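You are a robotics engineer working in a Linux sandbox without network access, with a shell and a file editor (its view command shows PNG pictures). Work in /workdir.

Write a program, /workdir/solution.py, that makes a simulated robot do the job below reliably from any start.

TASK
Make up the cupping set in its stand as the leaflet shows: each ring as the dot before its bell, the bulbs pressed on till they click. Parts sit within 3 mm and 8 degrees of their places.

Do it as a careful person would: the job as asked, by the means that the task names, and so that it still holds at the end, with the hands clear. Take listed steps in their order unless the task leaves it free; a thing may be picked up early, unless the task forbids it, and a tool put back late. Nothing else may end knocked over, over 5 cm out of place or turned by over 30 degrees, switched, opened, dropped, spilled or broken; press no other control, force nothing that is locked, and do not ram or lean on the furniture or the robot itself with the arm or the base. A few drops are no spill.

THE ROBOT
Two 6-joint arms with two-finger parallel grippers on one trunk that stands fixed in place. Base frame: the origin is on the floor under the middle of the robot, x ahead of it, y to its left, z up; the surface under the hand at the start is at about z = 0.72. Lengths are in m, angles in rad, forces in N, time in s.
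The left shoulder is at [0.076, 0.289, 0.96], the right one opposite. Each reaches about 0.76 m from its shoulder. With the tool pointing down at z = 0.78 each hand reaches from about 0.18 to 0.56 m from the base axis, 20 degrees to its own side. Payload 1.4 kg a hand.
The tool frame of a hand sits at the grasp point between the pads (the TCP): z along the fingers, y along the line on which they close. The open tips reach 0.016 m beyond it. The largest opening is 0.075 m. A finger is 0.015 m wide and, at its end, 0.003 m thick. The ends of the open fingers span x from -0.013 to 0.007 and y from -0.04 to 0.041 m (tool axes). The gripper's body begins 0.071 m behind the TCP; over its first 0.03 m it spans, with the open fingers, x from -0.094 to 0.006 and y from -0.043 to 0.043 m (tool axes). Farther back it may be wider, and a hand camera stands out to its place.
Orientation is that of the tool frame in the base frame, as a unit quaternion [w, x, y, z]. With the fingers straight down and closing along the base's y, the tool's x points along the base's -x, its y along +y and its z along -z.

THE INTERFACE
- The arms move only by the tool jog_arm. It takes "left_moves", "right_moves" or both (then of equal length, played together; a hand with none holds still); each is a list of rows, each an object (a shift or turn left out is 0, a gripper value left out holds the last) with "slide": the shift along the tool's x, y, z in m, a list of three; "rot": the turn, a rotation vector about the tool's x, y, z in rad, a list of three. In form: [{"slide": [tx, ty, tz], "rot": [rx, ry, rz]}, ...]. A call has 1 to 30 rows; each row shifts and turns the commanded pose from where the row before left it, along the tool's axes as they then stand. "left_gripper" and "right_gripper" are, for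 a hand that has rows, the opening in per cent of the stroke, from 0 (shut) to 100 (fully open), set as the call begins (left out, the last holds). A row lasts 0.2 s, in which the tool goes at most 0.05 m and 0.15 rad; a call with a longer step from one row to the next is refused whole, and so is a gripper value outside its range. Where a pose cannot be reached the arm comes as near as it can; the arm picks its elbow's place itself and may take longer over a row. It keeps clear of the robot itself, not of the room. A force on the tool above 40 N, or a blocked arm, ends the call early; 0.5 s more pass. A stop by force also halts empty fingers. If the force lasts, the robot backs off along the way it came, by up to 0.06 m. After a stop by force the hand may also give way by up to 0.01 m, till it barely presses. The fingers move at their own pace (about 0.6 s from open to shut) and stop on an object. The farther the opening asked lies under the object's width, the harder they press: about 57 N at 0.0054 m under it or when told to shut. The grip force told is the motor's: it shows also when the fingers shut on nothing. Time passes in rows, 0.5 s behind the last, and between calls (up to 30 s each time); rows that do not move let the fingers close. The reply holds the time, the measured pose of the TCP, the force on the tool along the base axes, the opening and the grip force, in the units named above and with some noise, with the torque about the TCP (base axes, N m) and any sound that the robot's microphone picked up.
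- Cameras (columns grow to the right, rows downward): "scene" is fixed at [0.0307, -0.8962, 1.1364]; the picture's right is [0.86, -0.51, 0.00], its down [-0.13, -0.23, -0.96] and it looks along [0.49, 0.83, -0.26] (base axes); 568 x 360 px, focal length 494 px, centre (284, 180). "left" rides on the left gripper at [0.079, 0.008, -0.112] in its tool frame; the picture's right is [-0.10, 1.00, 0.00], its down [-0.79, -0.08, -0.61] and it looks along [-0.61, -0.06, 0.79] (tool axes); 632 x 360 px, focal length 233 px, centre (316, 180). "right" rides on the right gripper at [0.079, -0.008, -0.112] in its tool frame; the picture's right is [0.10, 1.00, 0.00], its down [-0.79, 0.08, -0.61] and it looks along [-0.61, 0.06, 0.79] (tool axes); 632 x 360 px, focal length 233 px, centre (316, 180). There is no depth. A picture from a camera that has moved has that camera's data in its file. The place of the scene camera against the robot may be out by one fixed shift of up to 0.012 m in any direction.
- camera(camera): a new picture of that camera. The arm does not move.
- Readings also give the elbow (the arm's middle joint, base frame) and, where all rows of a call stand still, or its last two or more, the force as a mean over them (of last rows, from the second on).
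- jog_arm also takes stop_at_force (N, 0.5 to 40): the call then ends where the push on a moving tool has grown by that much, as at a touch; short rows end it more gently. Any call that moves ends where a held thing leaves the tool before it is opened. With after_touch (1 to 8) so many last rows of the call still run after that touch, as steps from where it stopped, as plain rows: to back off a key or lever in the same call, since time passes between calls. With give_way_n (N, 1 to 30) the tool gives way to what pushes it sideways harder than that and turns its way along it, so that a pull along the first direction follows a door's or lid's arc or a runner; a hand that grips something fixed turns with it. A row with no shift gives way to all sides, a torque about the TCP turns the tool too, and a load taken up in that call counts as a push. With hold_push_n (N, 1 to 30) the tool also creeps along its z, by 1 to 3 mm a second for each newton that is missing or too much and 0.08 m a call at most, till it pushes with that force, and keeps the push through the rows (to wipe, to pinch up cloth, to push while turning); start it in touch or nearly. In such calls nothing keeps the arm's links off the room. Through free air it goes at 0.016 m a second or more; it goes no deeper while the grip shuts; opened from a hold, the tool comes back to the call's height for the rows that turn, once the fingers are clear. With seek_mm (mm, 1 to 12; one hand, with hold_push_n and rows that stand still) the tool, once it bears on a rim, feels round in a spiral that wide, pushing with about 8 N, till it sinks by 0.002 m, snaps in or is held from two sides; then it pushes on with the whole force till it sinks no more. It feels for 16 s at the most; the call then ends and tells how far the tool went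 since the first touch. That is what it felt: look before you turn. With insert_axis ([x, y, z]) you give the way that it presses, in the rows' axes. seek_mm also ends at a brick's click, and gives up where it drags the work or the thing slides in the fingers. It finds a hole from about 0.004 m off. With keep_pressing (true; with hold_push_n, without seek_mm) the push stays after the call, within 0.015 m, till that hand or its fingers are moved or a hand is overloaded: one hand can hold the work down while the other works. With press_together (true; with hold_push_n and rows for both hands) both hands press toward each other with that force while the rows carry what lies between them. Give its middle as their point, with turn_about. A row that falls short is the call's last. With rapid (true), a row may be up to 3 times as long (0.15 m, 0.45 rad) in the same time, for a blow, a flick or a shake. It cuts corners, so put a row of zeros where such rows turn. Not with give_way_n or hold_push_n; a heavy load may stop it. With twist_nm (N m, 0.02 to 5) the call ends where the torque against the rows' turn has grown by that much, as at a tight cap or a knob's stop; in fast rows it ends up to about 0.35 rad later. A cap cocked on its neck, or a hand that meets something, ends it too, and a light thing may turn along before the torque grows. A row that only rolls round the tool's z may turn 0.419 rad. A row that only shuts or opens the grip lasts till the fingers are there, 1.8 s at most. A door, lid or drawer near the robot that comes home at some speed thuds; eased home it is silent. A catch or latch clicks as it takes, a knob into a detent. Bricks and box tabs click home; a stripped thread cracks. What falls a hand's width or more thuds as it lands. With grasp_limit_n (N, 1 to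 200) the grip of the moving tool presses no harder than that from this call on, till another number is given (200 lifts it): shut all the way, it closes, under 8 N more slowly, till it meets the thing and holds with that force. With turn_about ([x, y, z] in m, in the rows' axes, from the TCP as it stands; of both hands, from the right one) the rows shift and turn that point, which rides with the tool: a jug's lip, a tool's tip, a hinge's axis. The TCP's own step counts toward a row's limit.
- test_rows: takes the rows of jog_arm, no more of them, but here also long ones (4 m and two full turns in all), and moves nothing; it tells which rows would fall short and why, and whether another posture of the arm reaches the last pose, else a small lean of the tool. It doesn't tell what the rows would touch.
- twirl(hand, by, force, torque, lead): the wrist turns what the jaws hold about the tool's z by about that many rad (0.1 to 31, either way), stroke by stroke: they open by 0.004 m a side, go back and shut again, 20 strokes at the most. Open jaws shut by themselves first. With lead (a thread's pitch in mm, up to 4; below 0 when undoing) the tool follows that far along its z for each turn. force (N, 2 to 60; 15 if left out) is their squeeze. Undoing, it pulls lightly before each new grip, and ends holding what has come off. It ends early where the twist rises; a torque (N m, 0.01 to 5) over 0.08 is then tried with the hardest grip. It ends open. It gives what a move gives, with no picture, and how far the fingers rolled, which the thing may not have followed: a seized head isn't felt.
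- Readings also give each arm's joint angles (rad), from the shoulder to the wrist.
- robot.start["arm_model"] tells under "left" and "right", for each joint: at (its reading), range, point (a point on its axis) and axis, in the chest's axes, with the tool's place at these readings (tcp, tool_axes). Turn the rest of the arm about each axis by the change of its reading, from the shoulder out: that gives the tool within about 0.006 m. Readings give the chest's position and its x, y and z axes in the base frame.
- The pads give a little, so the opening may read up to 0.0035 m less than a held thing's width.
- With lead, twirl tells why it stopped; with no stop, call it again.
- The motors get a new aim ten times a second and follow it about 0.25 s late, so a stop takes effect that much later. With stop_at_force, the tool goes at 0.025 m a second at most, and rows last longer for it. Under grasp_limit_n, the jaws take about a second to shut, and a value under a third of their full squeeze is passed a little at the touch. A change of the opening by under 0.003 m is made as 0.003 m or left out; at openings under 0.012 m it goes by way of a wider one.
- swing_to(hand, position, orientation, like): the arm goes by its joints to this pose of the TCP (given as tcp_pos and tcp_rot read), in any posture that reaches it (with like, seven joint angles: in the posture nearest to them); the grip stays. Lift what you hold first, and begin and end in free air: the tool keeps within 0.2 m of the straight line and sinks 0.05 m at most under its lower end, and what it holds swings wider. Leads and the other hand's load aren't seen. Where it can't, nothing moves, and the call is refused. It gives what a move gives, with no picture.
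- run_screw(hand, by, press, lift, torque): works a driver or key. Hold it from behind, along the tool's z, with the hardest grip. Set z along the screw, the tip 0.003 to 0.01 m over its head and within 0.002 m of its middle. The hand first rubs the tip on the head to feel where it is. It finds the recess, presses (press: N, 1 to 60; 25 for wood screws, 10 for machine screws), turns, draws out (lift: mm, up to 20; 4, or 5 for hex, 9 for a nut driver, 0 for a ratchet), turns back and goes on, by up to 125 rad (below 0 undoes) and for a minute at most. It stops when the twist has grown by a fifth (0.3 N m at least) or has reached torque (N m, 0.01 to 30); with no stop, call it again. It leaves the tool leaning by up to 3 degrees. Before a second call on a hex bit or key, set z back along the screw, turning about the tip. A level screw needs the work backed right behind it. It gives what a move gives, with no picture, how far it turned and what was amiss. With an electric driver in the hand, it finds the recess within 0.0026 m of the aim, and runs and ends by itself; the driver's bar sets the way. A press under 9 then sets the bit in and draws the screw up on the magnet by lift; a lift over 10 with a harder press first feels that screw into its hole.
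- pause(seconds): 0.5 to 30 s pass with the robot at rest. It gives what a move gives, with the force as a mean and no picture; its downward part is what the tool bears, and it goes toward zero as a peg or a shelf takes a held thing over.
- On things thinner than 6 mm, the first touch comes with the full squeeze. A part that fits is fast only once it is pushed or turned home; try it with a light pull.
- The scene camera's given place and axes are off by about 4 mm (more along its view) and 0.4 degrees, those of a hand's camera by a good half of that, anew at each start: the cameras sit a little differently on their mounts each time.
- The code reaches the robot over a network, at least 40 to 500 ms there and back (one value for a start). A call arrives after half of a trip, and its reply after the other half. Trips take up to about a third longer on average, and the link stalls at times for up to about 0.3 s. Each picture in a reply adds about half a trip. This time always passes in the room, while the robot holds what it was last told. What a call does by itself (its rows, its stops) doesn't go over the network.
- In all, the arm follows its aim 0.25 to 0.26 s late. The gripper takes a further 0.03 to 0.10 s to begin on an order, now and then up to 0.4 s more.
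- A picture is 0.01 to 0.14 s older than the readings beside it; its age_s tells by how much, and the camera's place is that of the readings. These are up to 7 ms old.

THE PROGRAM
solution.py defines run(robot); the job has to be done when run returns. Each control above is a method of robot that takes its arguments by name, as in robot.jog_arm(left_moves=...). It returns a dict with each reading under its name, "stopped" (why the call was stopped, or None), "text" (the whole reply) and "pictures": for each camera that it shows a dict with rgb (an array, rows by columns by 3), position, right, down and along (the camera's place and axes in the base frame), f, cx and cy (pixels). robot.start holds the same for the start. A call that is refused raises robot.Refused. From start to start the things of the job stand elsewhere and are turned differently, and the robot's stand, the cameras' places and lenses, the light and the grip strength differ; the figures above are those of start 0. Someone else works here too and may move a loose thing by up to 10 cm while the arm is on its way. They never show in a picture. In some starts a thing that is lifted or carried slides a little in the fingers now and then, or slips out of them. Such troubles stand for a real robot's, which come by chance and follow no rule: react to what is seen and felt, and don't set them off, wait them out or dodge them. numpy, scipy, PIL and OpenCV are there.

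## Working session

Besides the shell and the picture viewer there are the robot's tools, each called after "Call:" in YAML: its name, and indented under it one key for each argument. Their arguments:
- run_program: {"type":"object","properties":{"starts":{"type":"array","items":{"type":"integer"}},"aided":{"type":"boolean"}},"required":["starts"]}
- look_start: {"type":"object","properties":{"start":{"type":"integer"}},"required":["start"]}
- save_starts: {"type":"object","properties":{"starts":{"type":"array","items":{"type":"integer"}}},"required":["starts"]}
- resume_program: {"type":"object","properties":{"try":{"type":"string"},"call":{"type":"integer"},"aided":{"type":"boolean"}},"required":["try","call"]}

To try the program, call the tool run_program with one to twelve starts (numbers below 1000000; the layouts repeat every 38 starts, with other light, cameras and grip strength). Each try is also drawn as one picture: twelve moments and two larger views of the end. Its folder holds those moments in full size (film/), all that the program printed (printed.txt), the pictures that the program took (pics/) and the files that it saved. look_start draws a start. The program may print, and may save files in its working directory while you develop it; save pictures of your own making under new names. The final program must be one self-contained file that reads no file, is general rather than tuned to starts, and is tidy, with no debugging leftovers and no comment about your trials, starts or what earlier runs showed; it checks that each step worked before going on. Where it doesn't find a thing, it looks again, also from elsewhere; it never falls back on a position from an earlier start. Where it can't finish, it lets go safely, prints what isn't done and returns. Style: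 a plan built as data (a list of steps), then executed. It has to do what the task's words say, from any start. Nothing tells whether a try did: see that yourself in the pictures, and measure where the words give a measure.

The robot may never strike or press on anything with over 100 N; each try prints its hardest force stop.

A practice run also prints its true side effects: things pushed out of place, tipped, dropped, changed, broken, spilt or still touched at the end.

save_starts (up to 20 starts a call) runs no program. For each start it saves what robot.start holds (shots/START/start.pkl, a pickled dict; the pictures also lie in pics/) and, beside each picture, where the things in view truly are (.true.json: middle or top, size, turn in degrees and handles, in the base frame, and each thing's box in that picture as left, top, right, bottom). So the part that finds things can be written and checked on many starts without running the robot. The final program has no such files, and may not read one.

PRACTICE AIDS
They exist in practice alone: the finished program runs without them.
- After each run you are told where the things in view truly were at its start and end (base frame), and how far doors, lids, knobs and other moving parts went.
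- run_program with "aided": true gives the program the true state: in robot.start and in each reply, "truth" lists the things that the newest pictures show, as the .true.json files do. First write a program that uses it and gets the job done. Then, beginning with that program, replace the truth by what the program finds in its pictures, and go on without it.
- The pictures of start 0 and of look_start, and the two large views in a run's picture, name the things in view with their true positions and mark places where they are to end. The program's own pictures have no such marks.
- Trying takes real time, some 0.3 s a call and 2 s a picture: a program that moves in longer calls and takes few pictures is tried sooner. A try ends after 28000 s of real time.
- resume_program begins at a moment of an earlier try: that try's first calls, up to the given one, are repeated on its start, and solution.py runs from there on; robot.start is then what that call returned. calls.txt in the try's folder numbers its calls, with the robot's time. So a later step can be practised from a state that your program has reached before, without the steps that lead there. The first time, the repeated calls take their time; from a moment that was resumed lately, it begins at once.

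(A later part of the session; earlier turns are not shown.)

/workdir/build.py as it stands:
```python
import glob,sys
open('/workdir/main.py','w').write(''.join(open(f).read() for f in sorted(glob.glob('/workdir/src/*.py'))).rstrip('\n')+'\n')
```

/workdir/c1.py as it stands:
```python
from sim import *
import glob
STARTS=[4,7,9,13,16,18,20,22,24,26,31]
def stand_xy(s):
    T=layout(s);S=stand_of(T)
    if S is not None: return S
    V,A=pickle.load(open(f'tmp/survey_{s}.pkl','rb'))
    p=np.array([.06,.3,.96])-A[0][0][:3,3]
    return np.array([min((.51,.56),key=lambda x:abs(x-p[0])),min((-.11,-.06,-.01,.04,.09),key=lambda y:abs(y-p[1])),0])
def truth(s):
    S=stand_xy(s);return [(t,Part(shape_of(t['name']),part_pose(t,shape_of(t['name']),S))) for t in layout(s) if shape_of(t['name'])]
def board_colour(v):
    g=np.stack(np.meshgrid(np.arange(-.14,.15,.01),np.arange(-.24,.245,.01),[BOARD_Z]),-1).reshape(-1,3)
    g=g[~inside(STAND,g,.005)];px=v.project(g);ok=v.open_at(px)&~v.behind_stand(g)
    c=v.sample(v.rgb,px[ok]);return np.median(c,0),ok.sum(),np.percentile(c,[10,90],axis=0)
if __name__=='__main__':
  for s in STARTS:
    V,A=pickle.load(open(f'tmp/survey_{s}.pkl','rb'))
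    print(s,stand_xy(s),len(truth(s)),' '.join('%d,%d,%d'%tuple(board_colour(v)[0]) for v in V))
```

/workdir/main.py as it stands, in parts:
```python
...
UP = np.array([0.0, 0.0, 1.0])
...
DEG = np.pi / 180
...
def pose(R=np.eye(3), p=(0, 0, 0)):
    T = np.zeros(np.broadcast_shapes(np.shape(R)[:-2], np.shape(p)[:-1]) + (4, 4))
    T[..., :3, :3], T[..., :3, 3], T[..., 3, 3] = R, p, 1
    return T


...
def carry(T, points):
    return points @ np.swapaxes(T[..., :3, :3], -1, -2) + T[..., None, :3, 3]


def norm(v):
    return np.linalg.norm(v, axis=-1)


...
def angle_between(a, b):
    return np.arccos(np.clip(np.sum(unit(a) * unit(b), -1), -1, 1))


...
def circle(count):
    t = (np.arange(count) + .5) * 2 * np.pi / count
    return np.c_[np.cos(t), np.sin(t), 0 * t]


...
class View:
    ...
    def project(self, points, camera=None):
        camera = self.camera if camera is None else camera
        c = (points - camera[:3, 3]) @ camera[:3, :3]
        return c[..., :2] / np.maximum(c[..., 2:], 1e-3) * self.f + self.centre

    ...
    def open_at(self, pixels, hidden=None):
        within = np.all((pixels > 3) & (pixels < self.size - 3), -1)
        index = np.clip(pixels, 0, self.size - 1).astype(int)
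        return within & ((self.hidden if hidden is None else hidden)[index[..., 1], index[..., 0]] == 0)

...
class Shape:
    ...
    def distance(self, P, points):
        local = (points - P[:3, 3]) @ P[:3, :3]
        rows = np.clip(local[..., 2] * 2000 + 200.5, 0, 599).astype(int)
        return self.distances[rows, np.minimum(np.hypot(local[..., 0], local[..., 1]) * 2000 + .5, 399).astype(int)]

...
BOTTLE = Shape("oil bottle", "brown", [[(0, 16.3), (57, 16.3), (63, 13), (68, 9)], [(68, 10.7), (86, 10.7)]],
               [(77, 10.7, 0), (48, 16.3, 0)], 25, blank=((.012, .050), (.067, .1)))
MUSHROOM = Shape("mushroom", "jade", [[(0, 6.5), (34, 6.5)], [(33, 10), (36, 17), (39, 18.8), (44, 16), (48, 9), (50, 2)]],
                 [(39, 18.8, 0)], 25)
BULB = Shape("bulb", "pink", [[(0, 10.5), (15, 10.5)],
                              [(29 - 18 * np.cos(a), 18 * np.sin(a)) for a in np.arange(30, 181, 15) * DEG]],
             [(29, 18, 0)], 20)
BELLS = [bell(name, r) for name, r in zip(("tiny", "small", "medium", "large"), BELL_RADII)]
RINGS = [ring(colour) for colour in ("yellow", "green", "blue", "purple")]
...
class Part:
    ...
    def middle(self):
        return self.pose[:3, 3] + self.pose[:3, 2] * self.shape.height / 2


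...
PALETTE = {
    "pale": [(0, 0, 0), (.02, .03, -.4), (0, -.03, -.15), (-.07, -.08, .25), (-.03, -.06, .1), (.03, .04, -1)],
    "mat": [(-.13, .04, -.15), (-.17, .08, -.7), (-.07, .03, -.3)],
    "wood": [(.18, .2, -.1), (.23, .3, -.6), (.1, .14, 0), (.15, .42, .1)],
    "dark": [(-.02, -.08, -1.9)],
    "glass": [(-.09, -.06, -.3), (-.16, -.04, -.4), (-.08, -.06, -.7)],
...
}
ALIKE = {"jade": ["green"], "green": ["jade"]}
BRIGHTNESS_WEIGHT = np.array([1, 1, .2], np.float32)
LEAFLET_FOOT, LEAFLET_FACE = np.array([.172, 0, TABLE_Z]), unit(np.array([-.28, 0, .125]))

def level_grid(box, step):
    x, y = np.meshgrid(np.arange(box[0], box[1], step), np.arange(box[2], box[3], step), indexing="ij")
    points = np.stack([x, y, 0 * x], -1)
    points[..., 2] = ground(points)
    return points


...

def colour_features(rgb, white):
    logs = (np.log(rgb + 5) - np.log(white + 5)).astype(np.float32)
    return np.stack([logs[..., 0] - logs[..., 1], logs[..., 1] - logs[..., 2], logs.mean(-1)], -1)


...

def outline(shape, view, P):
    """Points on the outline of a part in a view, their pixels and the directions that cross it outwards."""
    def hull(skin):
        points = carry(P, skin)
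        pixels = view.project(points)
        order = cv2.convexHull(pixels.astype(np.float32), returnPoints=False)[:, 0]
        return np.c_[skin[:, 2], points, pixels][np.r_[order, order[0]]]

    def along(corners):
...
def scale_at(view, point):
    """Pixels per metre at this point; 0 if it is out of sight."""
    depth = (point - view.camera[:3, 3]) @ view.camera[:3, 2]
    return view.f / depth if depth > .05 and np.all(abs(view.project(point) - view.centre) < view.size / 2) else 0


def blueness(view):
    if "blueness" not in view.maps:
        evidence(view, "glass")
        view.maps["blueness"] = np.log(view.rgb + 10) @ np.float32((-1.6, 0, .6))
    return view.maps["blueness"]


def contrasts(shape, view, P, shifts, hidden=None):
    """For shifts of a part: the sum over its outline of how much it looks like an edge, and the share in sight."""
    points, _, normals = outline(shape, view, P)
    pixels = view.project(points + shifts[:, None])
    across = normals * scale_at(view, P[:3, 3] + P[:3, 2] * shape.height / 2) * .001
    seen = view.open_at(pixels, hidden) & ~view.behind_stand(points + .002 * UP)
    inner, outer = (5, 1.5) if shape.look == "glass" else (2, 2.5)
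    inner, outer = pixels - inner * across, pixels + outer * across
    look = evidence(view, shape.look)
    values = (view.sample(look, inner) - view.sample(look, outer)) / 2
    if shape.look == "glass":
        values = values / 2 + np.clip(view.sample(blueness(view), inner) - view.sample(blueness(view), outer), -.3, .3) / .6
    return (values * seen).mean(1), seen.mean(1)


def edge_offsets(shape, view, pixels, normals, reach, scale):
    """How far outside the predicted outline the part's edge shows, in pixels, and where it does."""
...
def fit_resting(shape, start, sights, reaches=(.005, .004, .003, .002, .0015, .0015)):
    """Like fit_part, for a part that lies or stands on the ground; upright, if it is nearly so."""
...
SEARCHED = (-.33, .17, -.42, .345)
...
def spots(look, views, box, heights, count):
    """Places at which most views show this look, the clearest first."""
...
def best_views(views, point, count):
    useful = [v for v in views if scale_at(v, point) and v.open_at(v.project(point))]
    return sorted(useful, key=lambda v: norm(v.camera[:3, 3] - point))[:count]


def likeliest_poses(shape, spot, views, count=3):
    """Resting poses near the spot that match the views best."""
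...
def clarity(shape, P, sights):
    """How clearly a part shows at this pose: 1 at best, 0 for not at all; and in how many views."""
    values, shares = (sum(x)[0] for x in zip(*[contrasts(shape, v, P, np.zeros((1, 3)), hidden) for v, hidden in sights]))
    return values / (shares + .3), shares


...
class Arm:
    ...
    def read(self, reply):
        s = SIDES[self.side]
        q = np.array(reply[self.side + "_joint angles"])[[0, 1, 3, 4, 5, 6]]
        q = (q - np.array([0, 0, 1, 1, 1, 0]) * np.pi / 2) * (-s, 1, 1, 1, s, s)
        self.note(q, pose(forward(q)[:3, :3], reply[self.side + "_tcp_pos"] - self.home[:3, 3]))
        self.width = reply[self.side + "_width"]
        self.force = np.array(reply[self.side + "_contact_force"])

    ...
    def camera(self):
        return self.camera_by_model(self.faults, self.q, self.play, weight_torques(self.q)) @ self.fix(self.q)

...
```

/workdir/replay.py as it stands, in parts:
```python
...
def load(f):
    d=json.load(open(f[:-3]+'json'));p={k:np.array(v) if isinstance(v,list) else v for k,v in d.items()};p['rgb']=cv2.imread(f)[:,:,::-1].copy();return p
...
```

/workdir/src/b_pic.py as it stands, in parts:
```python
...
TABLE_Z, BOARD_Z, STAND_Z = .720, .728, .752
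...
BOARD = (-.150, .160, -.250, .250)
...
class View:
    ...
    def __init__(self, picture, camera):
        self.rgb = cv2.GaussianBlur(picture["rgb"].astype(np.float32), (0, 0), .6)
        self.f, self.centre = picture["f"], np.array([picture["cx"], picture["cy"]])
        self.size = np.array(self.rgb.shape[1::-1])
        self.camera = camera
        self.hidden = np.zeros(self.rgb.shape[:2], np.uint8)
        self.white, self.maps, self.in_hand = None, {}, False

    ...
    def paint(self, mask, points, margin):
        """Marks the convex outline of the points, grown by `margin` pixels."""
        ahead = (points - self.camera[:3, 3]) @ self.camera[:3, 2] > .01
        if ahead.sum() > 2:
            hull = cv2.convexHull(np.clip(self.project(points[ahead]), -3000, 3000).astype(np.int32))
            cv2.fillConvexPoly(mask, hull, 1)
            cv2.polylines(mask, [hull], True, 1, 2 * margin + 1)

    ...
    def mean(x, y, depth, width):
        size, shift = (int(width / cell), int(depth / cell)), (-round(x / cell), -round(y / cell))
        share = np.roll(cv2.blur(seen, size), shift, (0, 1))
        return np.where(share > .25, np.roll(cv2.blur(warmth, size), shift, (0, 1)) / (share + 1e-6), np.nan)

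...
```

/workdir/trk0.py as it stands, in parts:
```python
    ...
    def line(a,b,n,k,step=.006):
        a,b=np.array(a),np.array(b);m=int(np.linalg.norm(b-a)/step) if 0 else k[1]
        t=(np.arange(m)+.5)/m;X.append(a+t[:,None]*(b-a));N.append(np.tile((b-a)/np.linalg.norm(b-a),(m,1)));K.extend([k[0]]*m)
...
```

View /workdir/tmp/a.png

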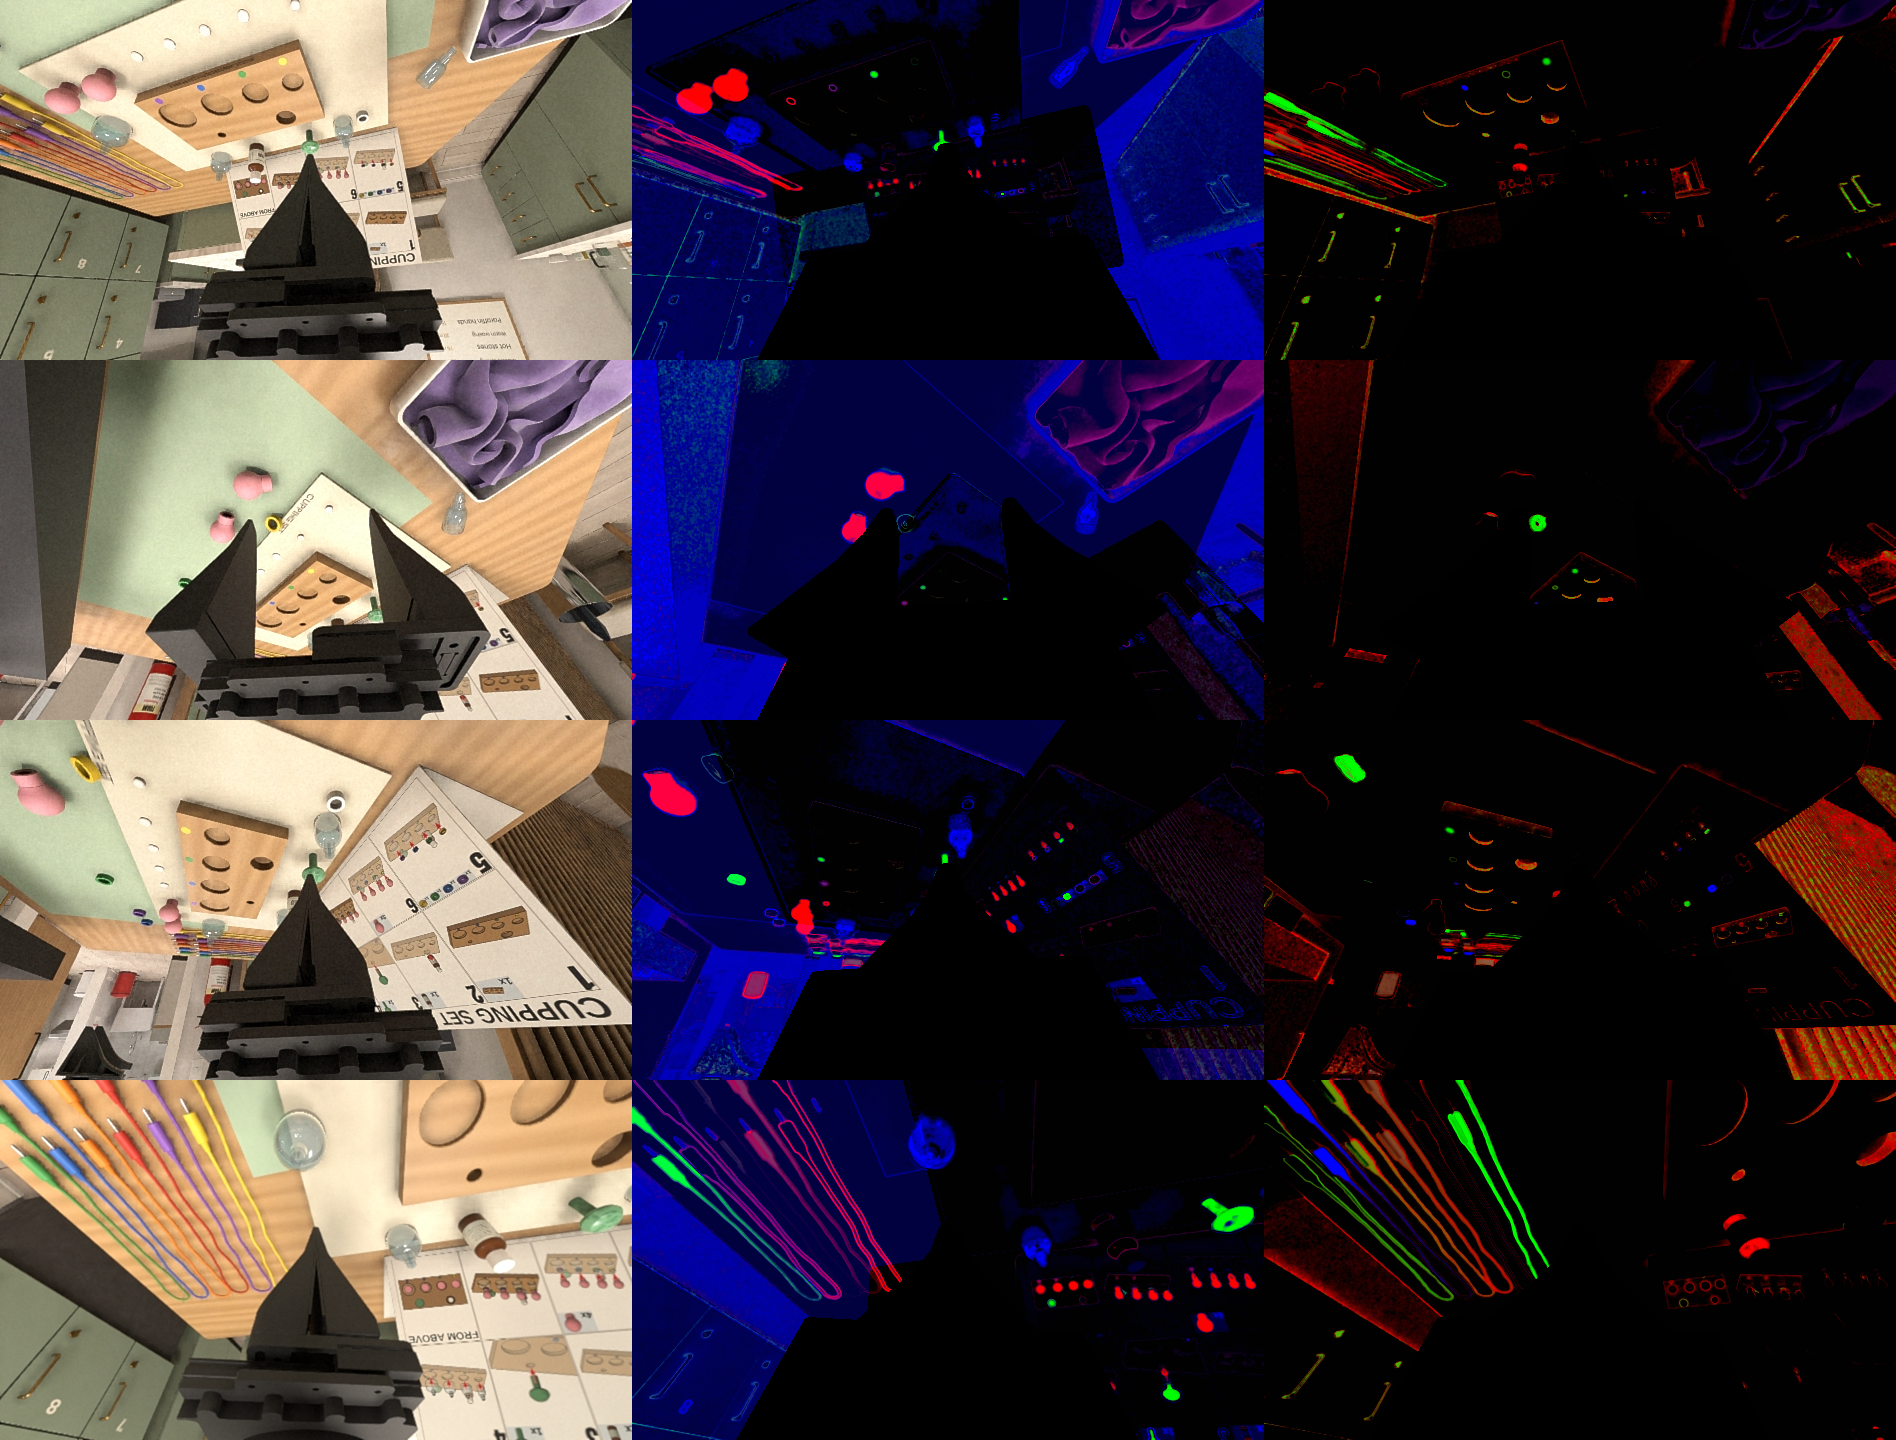

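```bash
cd /workdir && python3 - <<'E'
p='/workdir/src/c_sight.py';s=open(p).read()
a=s.index('def colour_features');b=s.index('def outline')
s=s[:a]+'''def colour_tables():
    """For each look and each cell of colours: 1 where it clearly is this look, -1 where it clearly isn't."""
    cells = np.stack(np.meshgrid(*(np.arange(n) for n in COLOUR_CELLS), indexing="ij"), -1).reshape(-1, 3)
    colours = (COLOUR_LOW + cells * COLOUR_STEP).astype(np.float32)
    distances = {look: np.minimum.reduce([norm((colours - np.float32(c)) * np.float32((1, 1, .2))) for c in samples])
                 for look, samples in PALETTE.items()}
    tables = {}
    for look in PALETTE:
        own = GREENS if look in GREENS else [look]
        near = np.minimum.reduce([distances[n] for n in own])
        far = np.minimum.reduce([d for n, d in distances.items() if n not in own])
        tables[look] = np.clip(2.5 * (far - near) / (far + near + .02), -1, 1)
    return tables


COLOUR_TABLES = colour_tables()


def colour_features(rgb, white):
    logs = np.log(rgb + 5) - np.log(white + 5)
    return np.stack([logs[..., 0] - logs[..., 1], logs[..., 1] - logs[..., 2], logs.mean(-1)], -1)


def sort_colours(view, white):
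    """Gives the view its pixels' colour cells, and the pictures in which glass shows."""
    cells = np.round((colour_features(view.rgb, np.float32(white)) - COLOUR_LOW) / COLOUR_STEP).astype(int)
    view.cells = np.ravel_multi_index(np.moveaxis(cells, -1, 0), COLOUR_CELLS, mode="clip").astype(np.int32)
    view.blueness = np.log(view.rgb + 10) @ np.float32((-1.6, 0, .6))
    # Glass before wood looks pale, so pale counts as glass where nothing pale is behind.
    pale, wood = np.zeros((2,) + view.hidden.shape, np.uint8)
    view.paint(pale, level_grid(BOARD, .0099).reshape(-1, 3) * (1, 1, 0) + UP * BOARD_Z, 3)
    view.paint(pale, level_grid((0, .3, -.4, .4), .02).reshape(-1, 3)[:, [0, 1, 0]] * (.447, 1, 1) + LEAFLET_FOOT, 3)
    view.paint(wood, level_grid((-.064, .065, -.132, .133), .008).reshape(-1, 3), 0)
    glass = evidence(view, "glass")
    view.maps["glass"] = np.where(pale > wood, glass, np.maximum(glass, np.minimum(evidence(view, "pale"), .5)))


def evidence(view, look):
    if look not in view.maps:
        view.maps[look] = COLOUR_TABLES[look][view.cells]
    return view.maps[look]


'''+s[b:]
s=s.replace('''ALIKE = {"jade": ["green"], "green": ["jade"]}
BRIGHTNESS_WEIGHT = np.array([1, 1, .2], np.float32)
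''','''GREENS = ["jade", "green"]
COLOUR_LOW, COLOUR_STEP, COLOUR_CELLS = np.array([-.8, -.8, -2.2]), np.array([.012, .012, .1]), (120, 150, 28)
''')
a=s.index('def blueness');b=s.index('def contrasts')
s=s[:a]+s[b:]
s=s.replace('blueness(view)','view.blueness')
s+='''def masked(view, part, parts):
    """The view, with the pixels that the hand or other parts hide of this part."""
    hidden = view.hidden.copy()
    eye = view.camera[:3, 3]
    for other in parts:
        if other is not part and other.pose is not None and scale_at(view, other.middle()):
            if other.shape.look == part.shape.look or norm(other.middle() - eye) < norm(part.middle() - eye):
                for skin in other.shape.skins:
                    view.paint(hidden, carry(other.pose, skin), 2)
    return view, hidden


def find_parts(lost, known, views, box=SEARCHED):
    """Gives poses to those of the lost parts that the views show clearly."""
    finds = []
    for look in {part.shape.look for part in lost}:
        shapes = {part.shape for part in lost if part.shape.look == look}
        count = sum(part.shape.look == look for part in lost + known) + 2
        for spot in spots(look, views, box, SPOT_HEIGHTS.get(look, (.006,)), count):
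            near = best_views(views, spot + .01 * UP, 5)
            for shape in shapes if near else ():
                sights = [masked(v, Part(shape, pose(p=spot)), known) for v in near]
                for start in likeliest_poses(shape, spot, near):
                    P = fit_resting(shape, start, sights)[0]
                    finds.append((clarity(shape, P, sights)[0], Part(shape, P)))
    taken = list(known)
    for score, find in sorted(finds, key=lambda f: -f[0]):
        part = next((p for p in lost if p.shape is find.shape and p.pose is None), None)
        if part and score > CLEAR and all(o.shape.distance(o.pose, find.middle()) > .005 and
                                          find.shape.distance(find.pose, o.middle()) > .005 for o in taken):
            part.pose, part.score = find.pose, score
            taken.append(part)
    return finds


CLEAR = .2
SPOT_HEIGHTS = {"glass": (.016, .028), "pink": (.022,), "brown": (.005, .016, .058), "jade": (.016, .04)}


'''
open(p,'w').write(s)
p='/workdir/src/b_pic.py';s=open(p).read()
s=s.replace("self.white, self.maps, self.in_hand = None, {}, False","self.maps, self.in_hand = {}, False")
open(p,'w').write(s)
E
python3 build.py; cat > c6.py <<'E'
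from c1 import *
import sys
from main import board_colour
def views_of(s):
    V,A=pickle.load(open(f'tmp/survey_{s}.pkl','rb'))
    for half in (V[:7],V[7:]):
        W=[w for w in map(board_colour,half) if w is not None]
        for v in half: v.maps={};v.in_hand=False;sort_colours(v,np.median(W,0))
    return V
def all_parts(): return [Part(x) for x in [BOTTLE,MUSHROOM]+BELLS+RINGS+[BULB]*4]
def report(P,T):
    out=[]
    for p in P:
        if p.pose is None: out.append(p.shape.name+' LOST');continue
        same=[(t,q) for t,q in T if q.shape is p.shape or (p.shape.bore and q.shape.bore)]
        t,q=min(same,key=lambda x:norm(x[1].middle()-p.middle()));d=(p.middle()-q.middle())*1000
        out.append('%s %.2f(%.1f,%.1f,%.1f|%d/%d)'%(p.shape.name[:4],getattr(p,'score',0),*d,angle_between(p.pose[:3,2],UP)/DEG,t['tilt']))
    return ' '.join(out)
if __name__=='__main__':
  for s in list(map(int,sys.argv[1:])) or STARTS:
    V=views_of(s);P=all_parts();t=time.time();F=find_parts(P,[],V);T=truth(s)
    false=[(round(sc,2),f.shape.name) for sc,f in F if min(norm(f.middle()-q.middle()) for _,q in T)>.02 and sc>.15]
    print(s,'%.1fs'%(time.time()-t),report(P,T),'FALSE',sorted(set(false))[::-1][:4])
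E
python3 c6.py
```

```text
4 9.5s oil  0.52(1.6,0.0,0.0|0/0) mush 0.63(0.2,0.0,-0.0|0/0) tiny 0.59(0.4,-0.5,1.9|88/94) smal 0.56(0.0,0.9,-0.0|0/0) medi 0.69(-0.5,-0.1,0.0|0/0) larg 0.70(-0.2,-0.7,-0.0|0/0) yell 0.85(-0.2,0.1,0.0|0/0) gree 0.87(-0.3,-0.7,1.8|9/0) blue 0.80(-0.8,-0.8,0.1|27/28) purp 0.74(-0.8,-1.0,0.0|0/0) bulb 0.85(-0.2,0.6,0.5|73/74) bulb 0.83(-0.8,-0.1,0.7|74/75) bulb 0.82(-0.5,-0.2,1.0|73/75) bulb 0.75(0.1,-0.8,0.5|0/0) FALSE [(np.float64(0.43), 'purple ring'), (np.float64(0.42), 'small bell'), (np.float64(0.41), 'purple ring'), (np.float64(0.35), 'tiny bell')]
7 9.4s oil  0.47(1.4,-0.3,0.0|0/0) mush 0.72(0.2,0.5,0.0|0/0) tiny 0.76(1.5,1.2,0.5|94/94) smal 0.68(-0.4,0.4,-0.0|0/0) medi 0.57(-0.2,-0.4,-0.0|0/0) larg 0.53(-0.5,-0.2,-0.0|0/0) yell 0.88(-0.9,0.3,0.6|31/30) gree 0.90(-0.2,-0.2,1.4|5/0) blue 0.56(-1.1,-0.7,1.9|9/0) purp 0.61(-0.4,-0.7,0.0|0/0) bulb 0.85(-0.9,0.2,0.7|75/75) bulb 0.79(-0.5,-0.5,0.5|0/0) bulb 0.77(-0.4,-0.1,0.5|0/0) bulb 0.76(-0.4,1.0,0.6|73/74) FALSE [(np.float64(0.49), 'purple ring'), (np.float64(0.47), 'purple ring'), (np.float64(0.44), 'purple ring'), (np.float64(0.42), 'yellow ring')]
9 9.7s oil  0.50(1.1,0.6,0.0|0/0) mush 0.72(0.1,0.6,0.0|0/0) tiny 0.62(-0.7,0.2,-0.0|0/0) smal 0.68(-0.3,0.5,0.0|0/0) medi 0.70(-0.4,-0.1,0.0|0/0) larg 0.67(-0.5,-0.6,-0.0|0/0) yell 0.76(-0.7,-0.1,-0.0|0/0) gree 0.87(-0.8,-0.7,0.0|0/0) blue 0.89(-1.1,0.3,0.0|0/0) purp 0.87(-0.0,-1.0,1.1|5/0) bulb 0.89(-0.1,0.0,0.6|74/75) bulb 0.86(-0.0,-0.5,0.5|0/0) bulb 0.83(0.0,-0.7,0.5|0/0) bulb 0.72(-0.6,0.7,0.8|73/74) FALSE [(np.float64(0.47), 'purple ring'), (np.float64(0.46), 'medium bell'), (np.float64(0.42), 'small bell'), (np.float64(0.42), 'medium bell')]
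13 10.2s oil  0.37(1.9,0.7,0.0|0/0) mush 0.70(1.0,-0.1,0.0|0/0) tiny 0.61(0.2,-0.2,-0.0|102/104) smal 0.68(-0.4,-0.4,-0.0|0/0) medi 0.66(-0.5,-0.2,0.0|0/0) larg 0.72(-0.6,-0.7,-0.0|0/0) yell 0.69(-0.1,-0.0,-0.0|0/0) gree 0.89(-0.6,-0.1,0.0|0/0) blue 0.83(-0.4,-0.7,2.1|11/0) purp 0.82(-0.8,-0.5,-0.0|0/0) bulb 0.83(-0.7,-0.5,0.9|72/74) bulb 0.82(-0.6,0.4,0.6|73/75) bulb 0.82(-0.2,-0.2,0.5|0/0) bulb 0.73(-0.2,0.6,0.5|74/74) FALSE [(np.float64(0.45), 'purple ring'), (np.float64(0.42), 'purple ring'), (np.float64(0.41), 'purple ring'), (np.float64(0.38), 'yellow ring')]
16 10.2s oil  0.46(1.7,-1.0,0.0|0/0) mush 0.81(0.2,0.6,0.0|0/0) tiny 0.57(-0.6,-0.6,0.7|100/100) smal 0.69(-0.0,0.3,0.0|0/0) medi 0.63(-0.6,-0.6,0.0|0/0) larg 0.75(-0.1,-0.5,-0.0|0/0) yell 0.81(-0.2,0.9,0.0|0/0) gree 0.92(-0.3,0.8,0.0|0/0) blue 0.81(-0.3,-0.5,0.0|0/0) purp 0.85(-0.9,0.3,0.0|0/0) bulb 0.91(-0.5,0.8,0.7|75/75) bulb 0.90(-0.7,0.5,1.0|76/75) bulb 0.83(-0.3,-0.4,0.5|0/0) bulb 0.80(-1.2,-1.1,0.4|106/113) FALSE [(np.float64(0.53), 'purple ring'), (np.float64(0.49), 'purple ring'), (np.float64(0.48), 'yellow ring'), (np.float64(0.47), 'yellow ring')]
18 9.9s oil  0.48(0.7,-0.8,0.0|0/0) mush 0.80(-0.2,0.1,0.0|0/0) tiny 0.60(-2.9,-0.2,-1.0|0/7) smal 0.68(0.0,0.5,0.0|0/0) medi 0.65(-0.8,-0.3,-0.0|0/0) larg 0.72(-0.5,-0.4,-0.0|0/0) yell 0.81(-1.1,0.5,0.9|20/0) gree 0.91(0.0,-0.6,0.0|0/0) blue 0.88(-0.1,0.1,0.0|0/0) purp 0.78(-0.8,-0.5,0.0|0/0) bulb 0.90(-1.2,1.0,0.6|73/75) bulb 0.88(-1.0,-0.3,0.3|74/75) bulb 0.81(0.2,-0.8,0.5|0/0) bulb 0.77(0.2,-0.6,0.5|0/0) FALSE [(np.float64(0.52), 'yellow ring'), (np.float64(0.52), 'purple ring'), (np.float64(0.5), 'yellow ring'), (np.float64(0.42), 'small bell')]
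20 10.3s oil  0.55(1.2,0.1,0.0|0/0) mush 0.76(0.5,-0.0,0.0|0/0) tiny 0.65(-0.6,0.3,-0.0|0/0) smal 0.67(-0.2,0.5,-0.0|0/0) medi 0.65(-0.7,0.2,0.0|0/0) larg 0.64(-0.7,-0.7,-0.0|0/0) yell 0.80(-0.4,0.8,0.0|0/0) gree 0.92(-0.3,-0.8,0.0|0/0) blue 0.80(-1.0,-0.1,0.4|29/30) purp 0.51(-0.9,-1.0,2.3|11/0) bulb 0.92(0.1,0.5,0.8|73/75) bulb 0.89(-0.3,-0.5,0.5|0/0) bulb 0.80(-0.7,0.7,0.6|112/113) bulb 0.72(-0.3,-0.6,0.7|73/75) FALSE [(np.float64(0.51), 'large bell'), (np.float64(0.49), 'purple ring'), (np.float64(0.47), 'purple ring'), (np.float64(0.43), 'medium bell')]
22 10.1s oil  0.46(0.8,-0.2,0.0|0/0) mush 0.82(0.3,-0.5,0.0|0/0) tiny 0.63(-0.2,-0.0,-0.0|0/0) smal 0.69(-0.4,0.5,-0.0|0/0) medi 0.63(-0.6,0.1,0.0|0/0) larg 0.66(-0.8,-0.6,-0.0|0/0) yell 0.58(-0.0,-0.4,-0.0|0/0) gree 0.90(-0.4,-0.6,0.0|0/0) blue 0.83(-0.2,-0.4,0.0|0/0) purp 0.86(-0.3,-0.3,0.0|0/0) bulb 0.89(-0.2,-0.5,0.5|0/0) bulb 0.89(-0.4,-0.3,0.5|0/0) bulb 0.84(0.0,0.1,0.5|74/75) bulb 0.74(0.0,0.3,0.3|74/74) FALSE [(np.float64(0.48), 'medium bell'), (np.float64(0.45), 'purple ring'), (np.float64(0.42), 'yellow ring'), (np.float64(0.42), 'purple ring')]
24 10.0s oil  0.40(1.5,-0.8,0.0|0/0) mush 0.74(0.3,-1.0,0.0|0/0) tiny 0.62(0.1,-0.1,-0.2|104/104) smal 0.66(-0.3,0.1,-0.0|0/0) medi 0.52(-0.7,-0.3,-0.0|0/0) larg 0.56(-1.3,-0.6,0.0|0/0) yell 0.57(-4.0,-1.5,4.5|24/0) gree 0.89(-0.4,0.0,0.0|0/0) blue 0.80(-0.4,0.5,0.0|0/0) purp 0.80(0.0,0.3,-0.0|0/0) bulb 0.86(-0.2,-0.6,1.3|71/74) bulb 0.84(0.1,-0.2,0.5|0/0) bulb 0.79(-0.2,-0.3,1.0|72/74) bulb 0.77(-0.6,0.8,0.9|73/75) FALSE [(np.float64(0.53), 'purple ring'), (np.float64(0.52), 'purple ring'), (np.float64(0.51), 'purple ring'), (np.float64(0.5), 'purple ring')]
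26 10.2s oil  0.29(-0.4,-0.5,0.0|0/0) mush 0.66(-0.2,0.2,0.0|0/0) tiny 0.67(-0.5,0.6,0.0|0/0) smal 0.66(0.6,-0.4,0.0|0/0) medi 0.65(-0.5,-0.2,-0.0|0/0) larg 0.66(-0.9,-0.3,0.0|0/0) yell 0.75(-0.7,0.0,1.5|6/0) gree 0.91(-0.4,0.3,1.8|8/0) blue 0.80(-1.0,0.1,1.5|8/0) purp 0.75(-0.3,-1.1,1.7|8/0) bulb 0.80(-1.2,0.7,1.9|76/57) bulb 0.80(-0.6,-0.1,0.7|73/74) bulb 0.75(-0.3,0.0,0.6|74/74) bulb 0.55(-0.0,-0.4,0.5|0/0) FALSE [(np.float64(0.44), 'medium bell'), (np.float64(0.43), 'purple ring'), (np.float64(0.41), 'yellow ring'), (np.float64(0.41), 'purple ring')]
31 10.2s oil  0.55(1.1,-0.7,0.0|0/0) mush 0.80(0.2,-0.0,0.0|0/0) tiny 0.72(-0.4,0.5,-0.0|0/0) smal 0.67(-0.4,0.4,-0.0|0/0) medi 0.71(-0.8,0.2,0.0|0/0) larg 0.57(-0.1,1.4,-1.3|5/16) yell 0.69(-0.7,0.3,-0.0|0/0) gree 0.93(-1.0,-0.5,0.0|0/0) blue 0.81(-0.2,-0.6,0.0|0/0) purp 0.88(-0.3,0.2,0.0|0/0) bulb 0.83(-1.3,-0.7,1.1|72/74) bulb 0.79(-1.7,-0.1,2.3|92/74) bulb 0.72(-0.4,1.2,0.5|73/75) bulb 0.65(-0.2,-0.1,0.3|76/75) FALSE [(np.float64(0.48), 'purple ring'), (np.float64(0.46), 'yellow ring'), (np.float64(0.46), 'purple ring'), (np.float64(0.45), 'purple ring')]
```

```bash
cd /workdir && cat > dbg.py <<'E'
from main import *
def crop(v,shape,P,hidden=None,size=260,others=(),text='',reach=.003,raw=None):
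    mid=P[:3,3]+P[:3,2]*shape.height/2;sc=scale_at(v,mid)
    if not sc: return np.zeros((size,size,3),np.uint8)
    c=v.project(mid);r=sc*max(shape.height*.75,shape.radius*1.9);k=size/2/r
    M=np.array([[k,0,size/2-k*(c[0]-.5)-.5],[0,k,size/2-k*(c[1]-.5)-.5]])
    im=cv2.warpAffine(np.clip(v.rgb if raw is None else raw,0,255).astype(np.uint8)[:,:,::-1].copy(),M,(size,size),flags=cv2.INTER_CUBIC)
    to=lambda p:tuple((((p-c)*k+size/2-.5)*4).astype(int).tolist())
    for Q in others:
        for p in outline(shape,v,Q)[1]: cv2.circle(im,to(p),3,(255,255,0),-1,cv2.LINE_AA,2)
    pts,px,n=outline(shape,v,P);ok=v.open_at(px,hidden)
    if ok.any():
        off,f=edge_offsets(shape,v,px[ok],n[ok],max(2,round(reach*sc)),sc)
        for p,nn,o,ff in zip(px[ok],n[ok],off,f):
            cv2.circle(im,to(p),3,(0,0,255),-1,cv2.LINE_AA,2)
            if ff: cv2.line(im,to(p),to(p+nn*o),(0,255,0),1,cv2.LINE_AA,2)
    cv2.putText(im,text,(2,12),0,.42,(0,0,0),2);cv2.putText(im,text,(2,12),0,.42,(255,255,255),1)
    return im
def sheet(rows,f='/workdir/tmp/a.png'):
    n=max(map(len,rows));z=rows[0][0]*0
    cv2.imwrite(f,np.vstack([np.hstack(list(r)+[z]*(n-len(r))) for r in rows]))
E
cat > c7.py <<'E'
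from c6 import *
from dbg import *
rows=[]
for s,name,idx in [(26,'bulb',0),(31,'bulb',1),(31,'large',0),(24,'yellow',0),(18,'yellow',0),(20,'purple',0)]:
    V=views_of(s);P=all_parts();find_parts([p for p in P if name in p.shape.name],[],V)
    p=[p for p in P if name in p.shape.name][idx]
    rows.append([crop(v,p.shape,p.pose,text=f'{s} {angle_between(p.pose[:3,2],UP)/DEG:.0f}') for v in best_views(V,p.middle(),6)])
sheet(rows)
E
rm -f tmp/a.png; python3 c7.py
```

```text
(no output)
```

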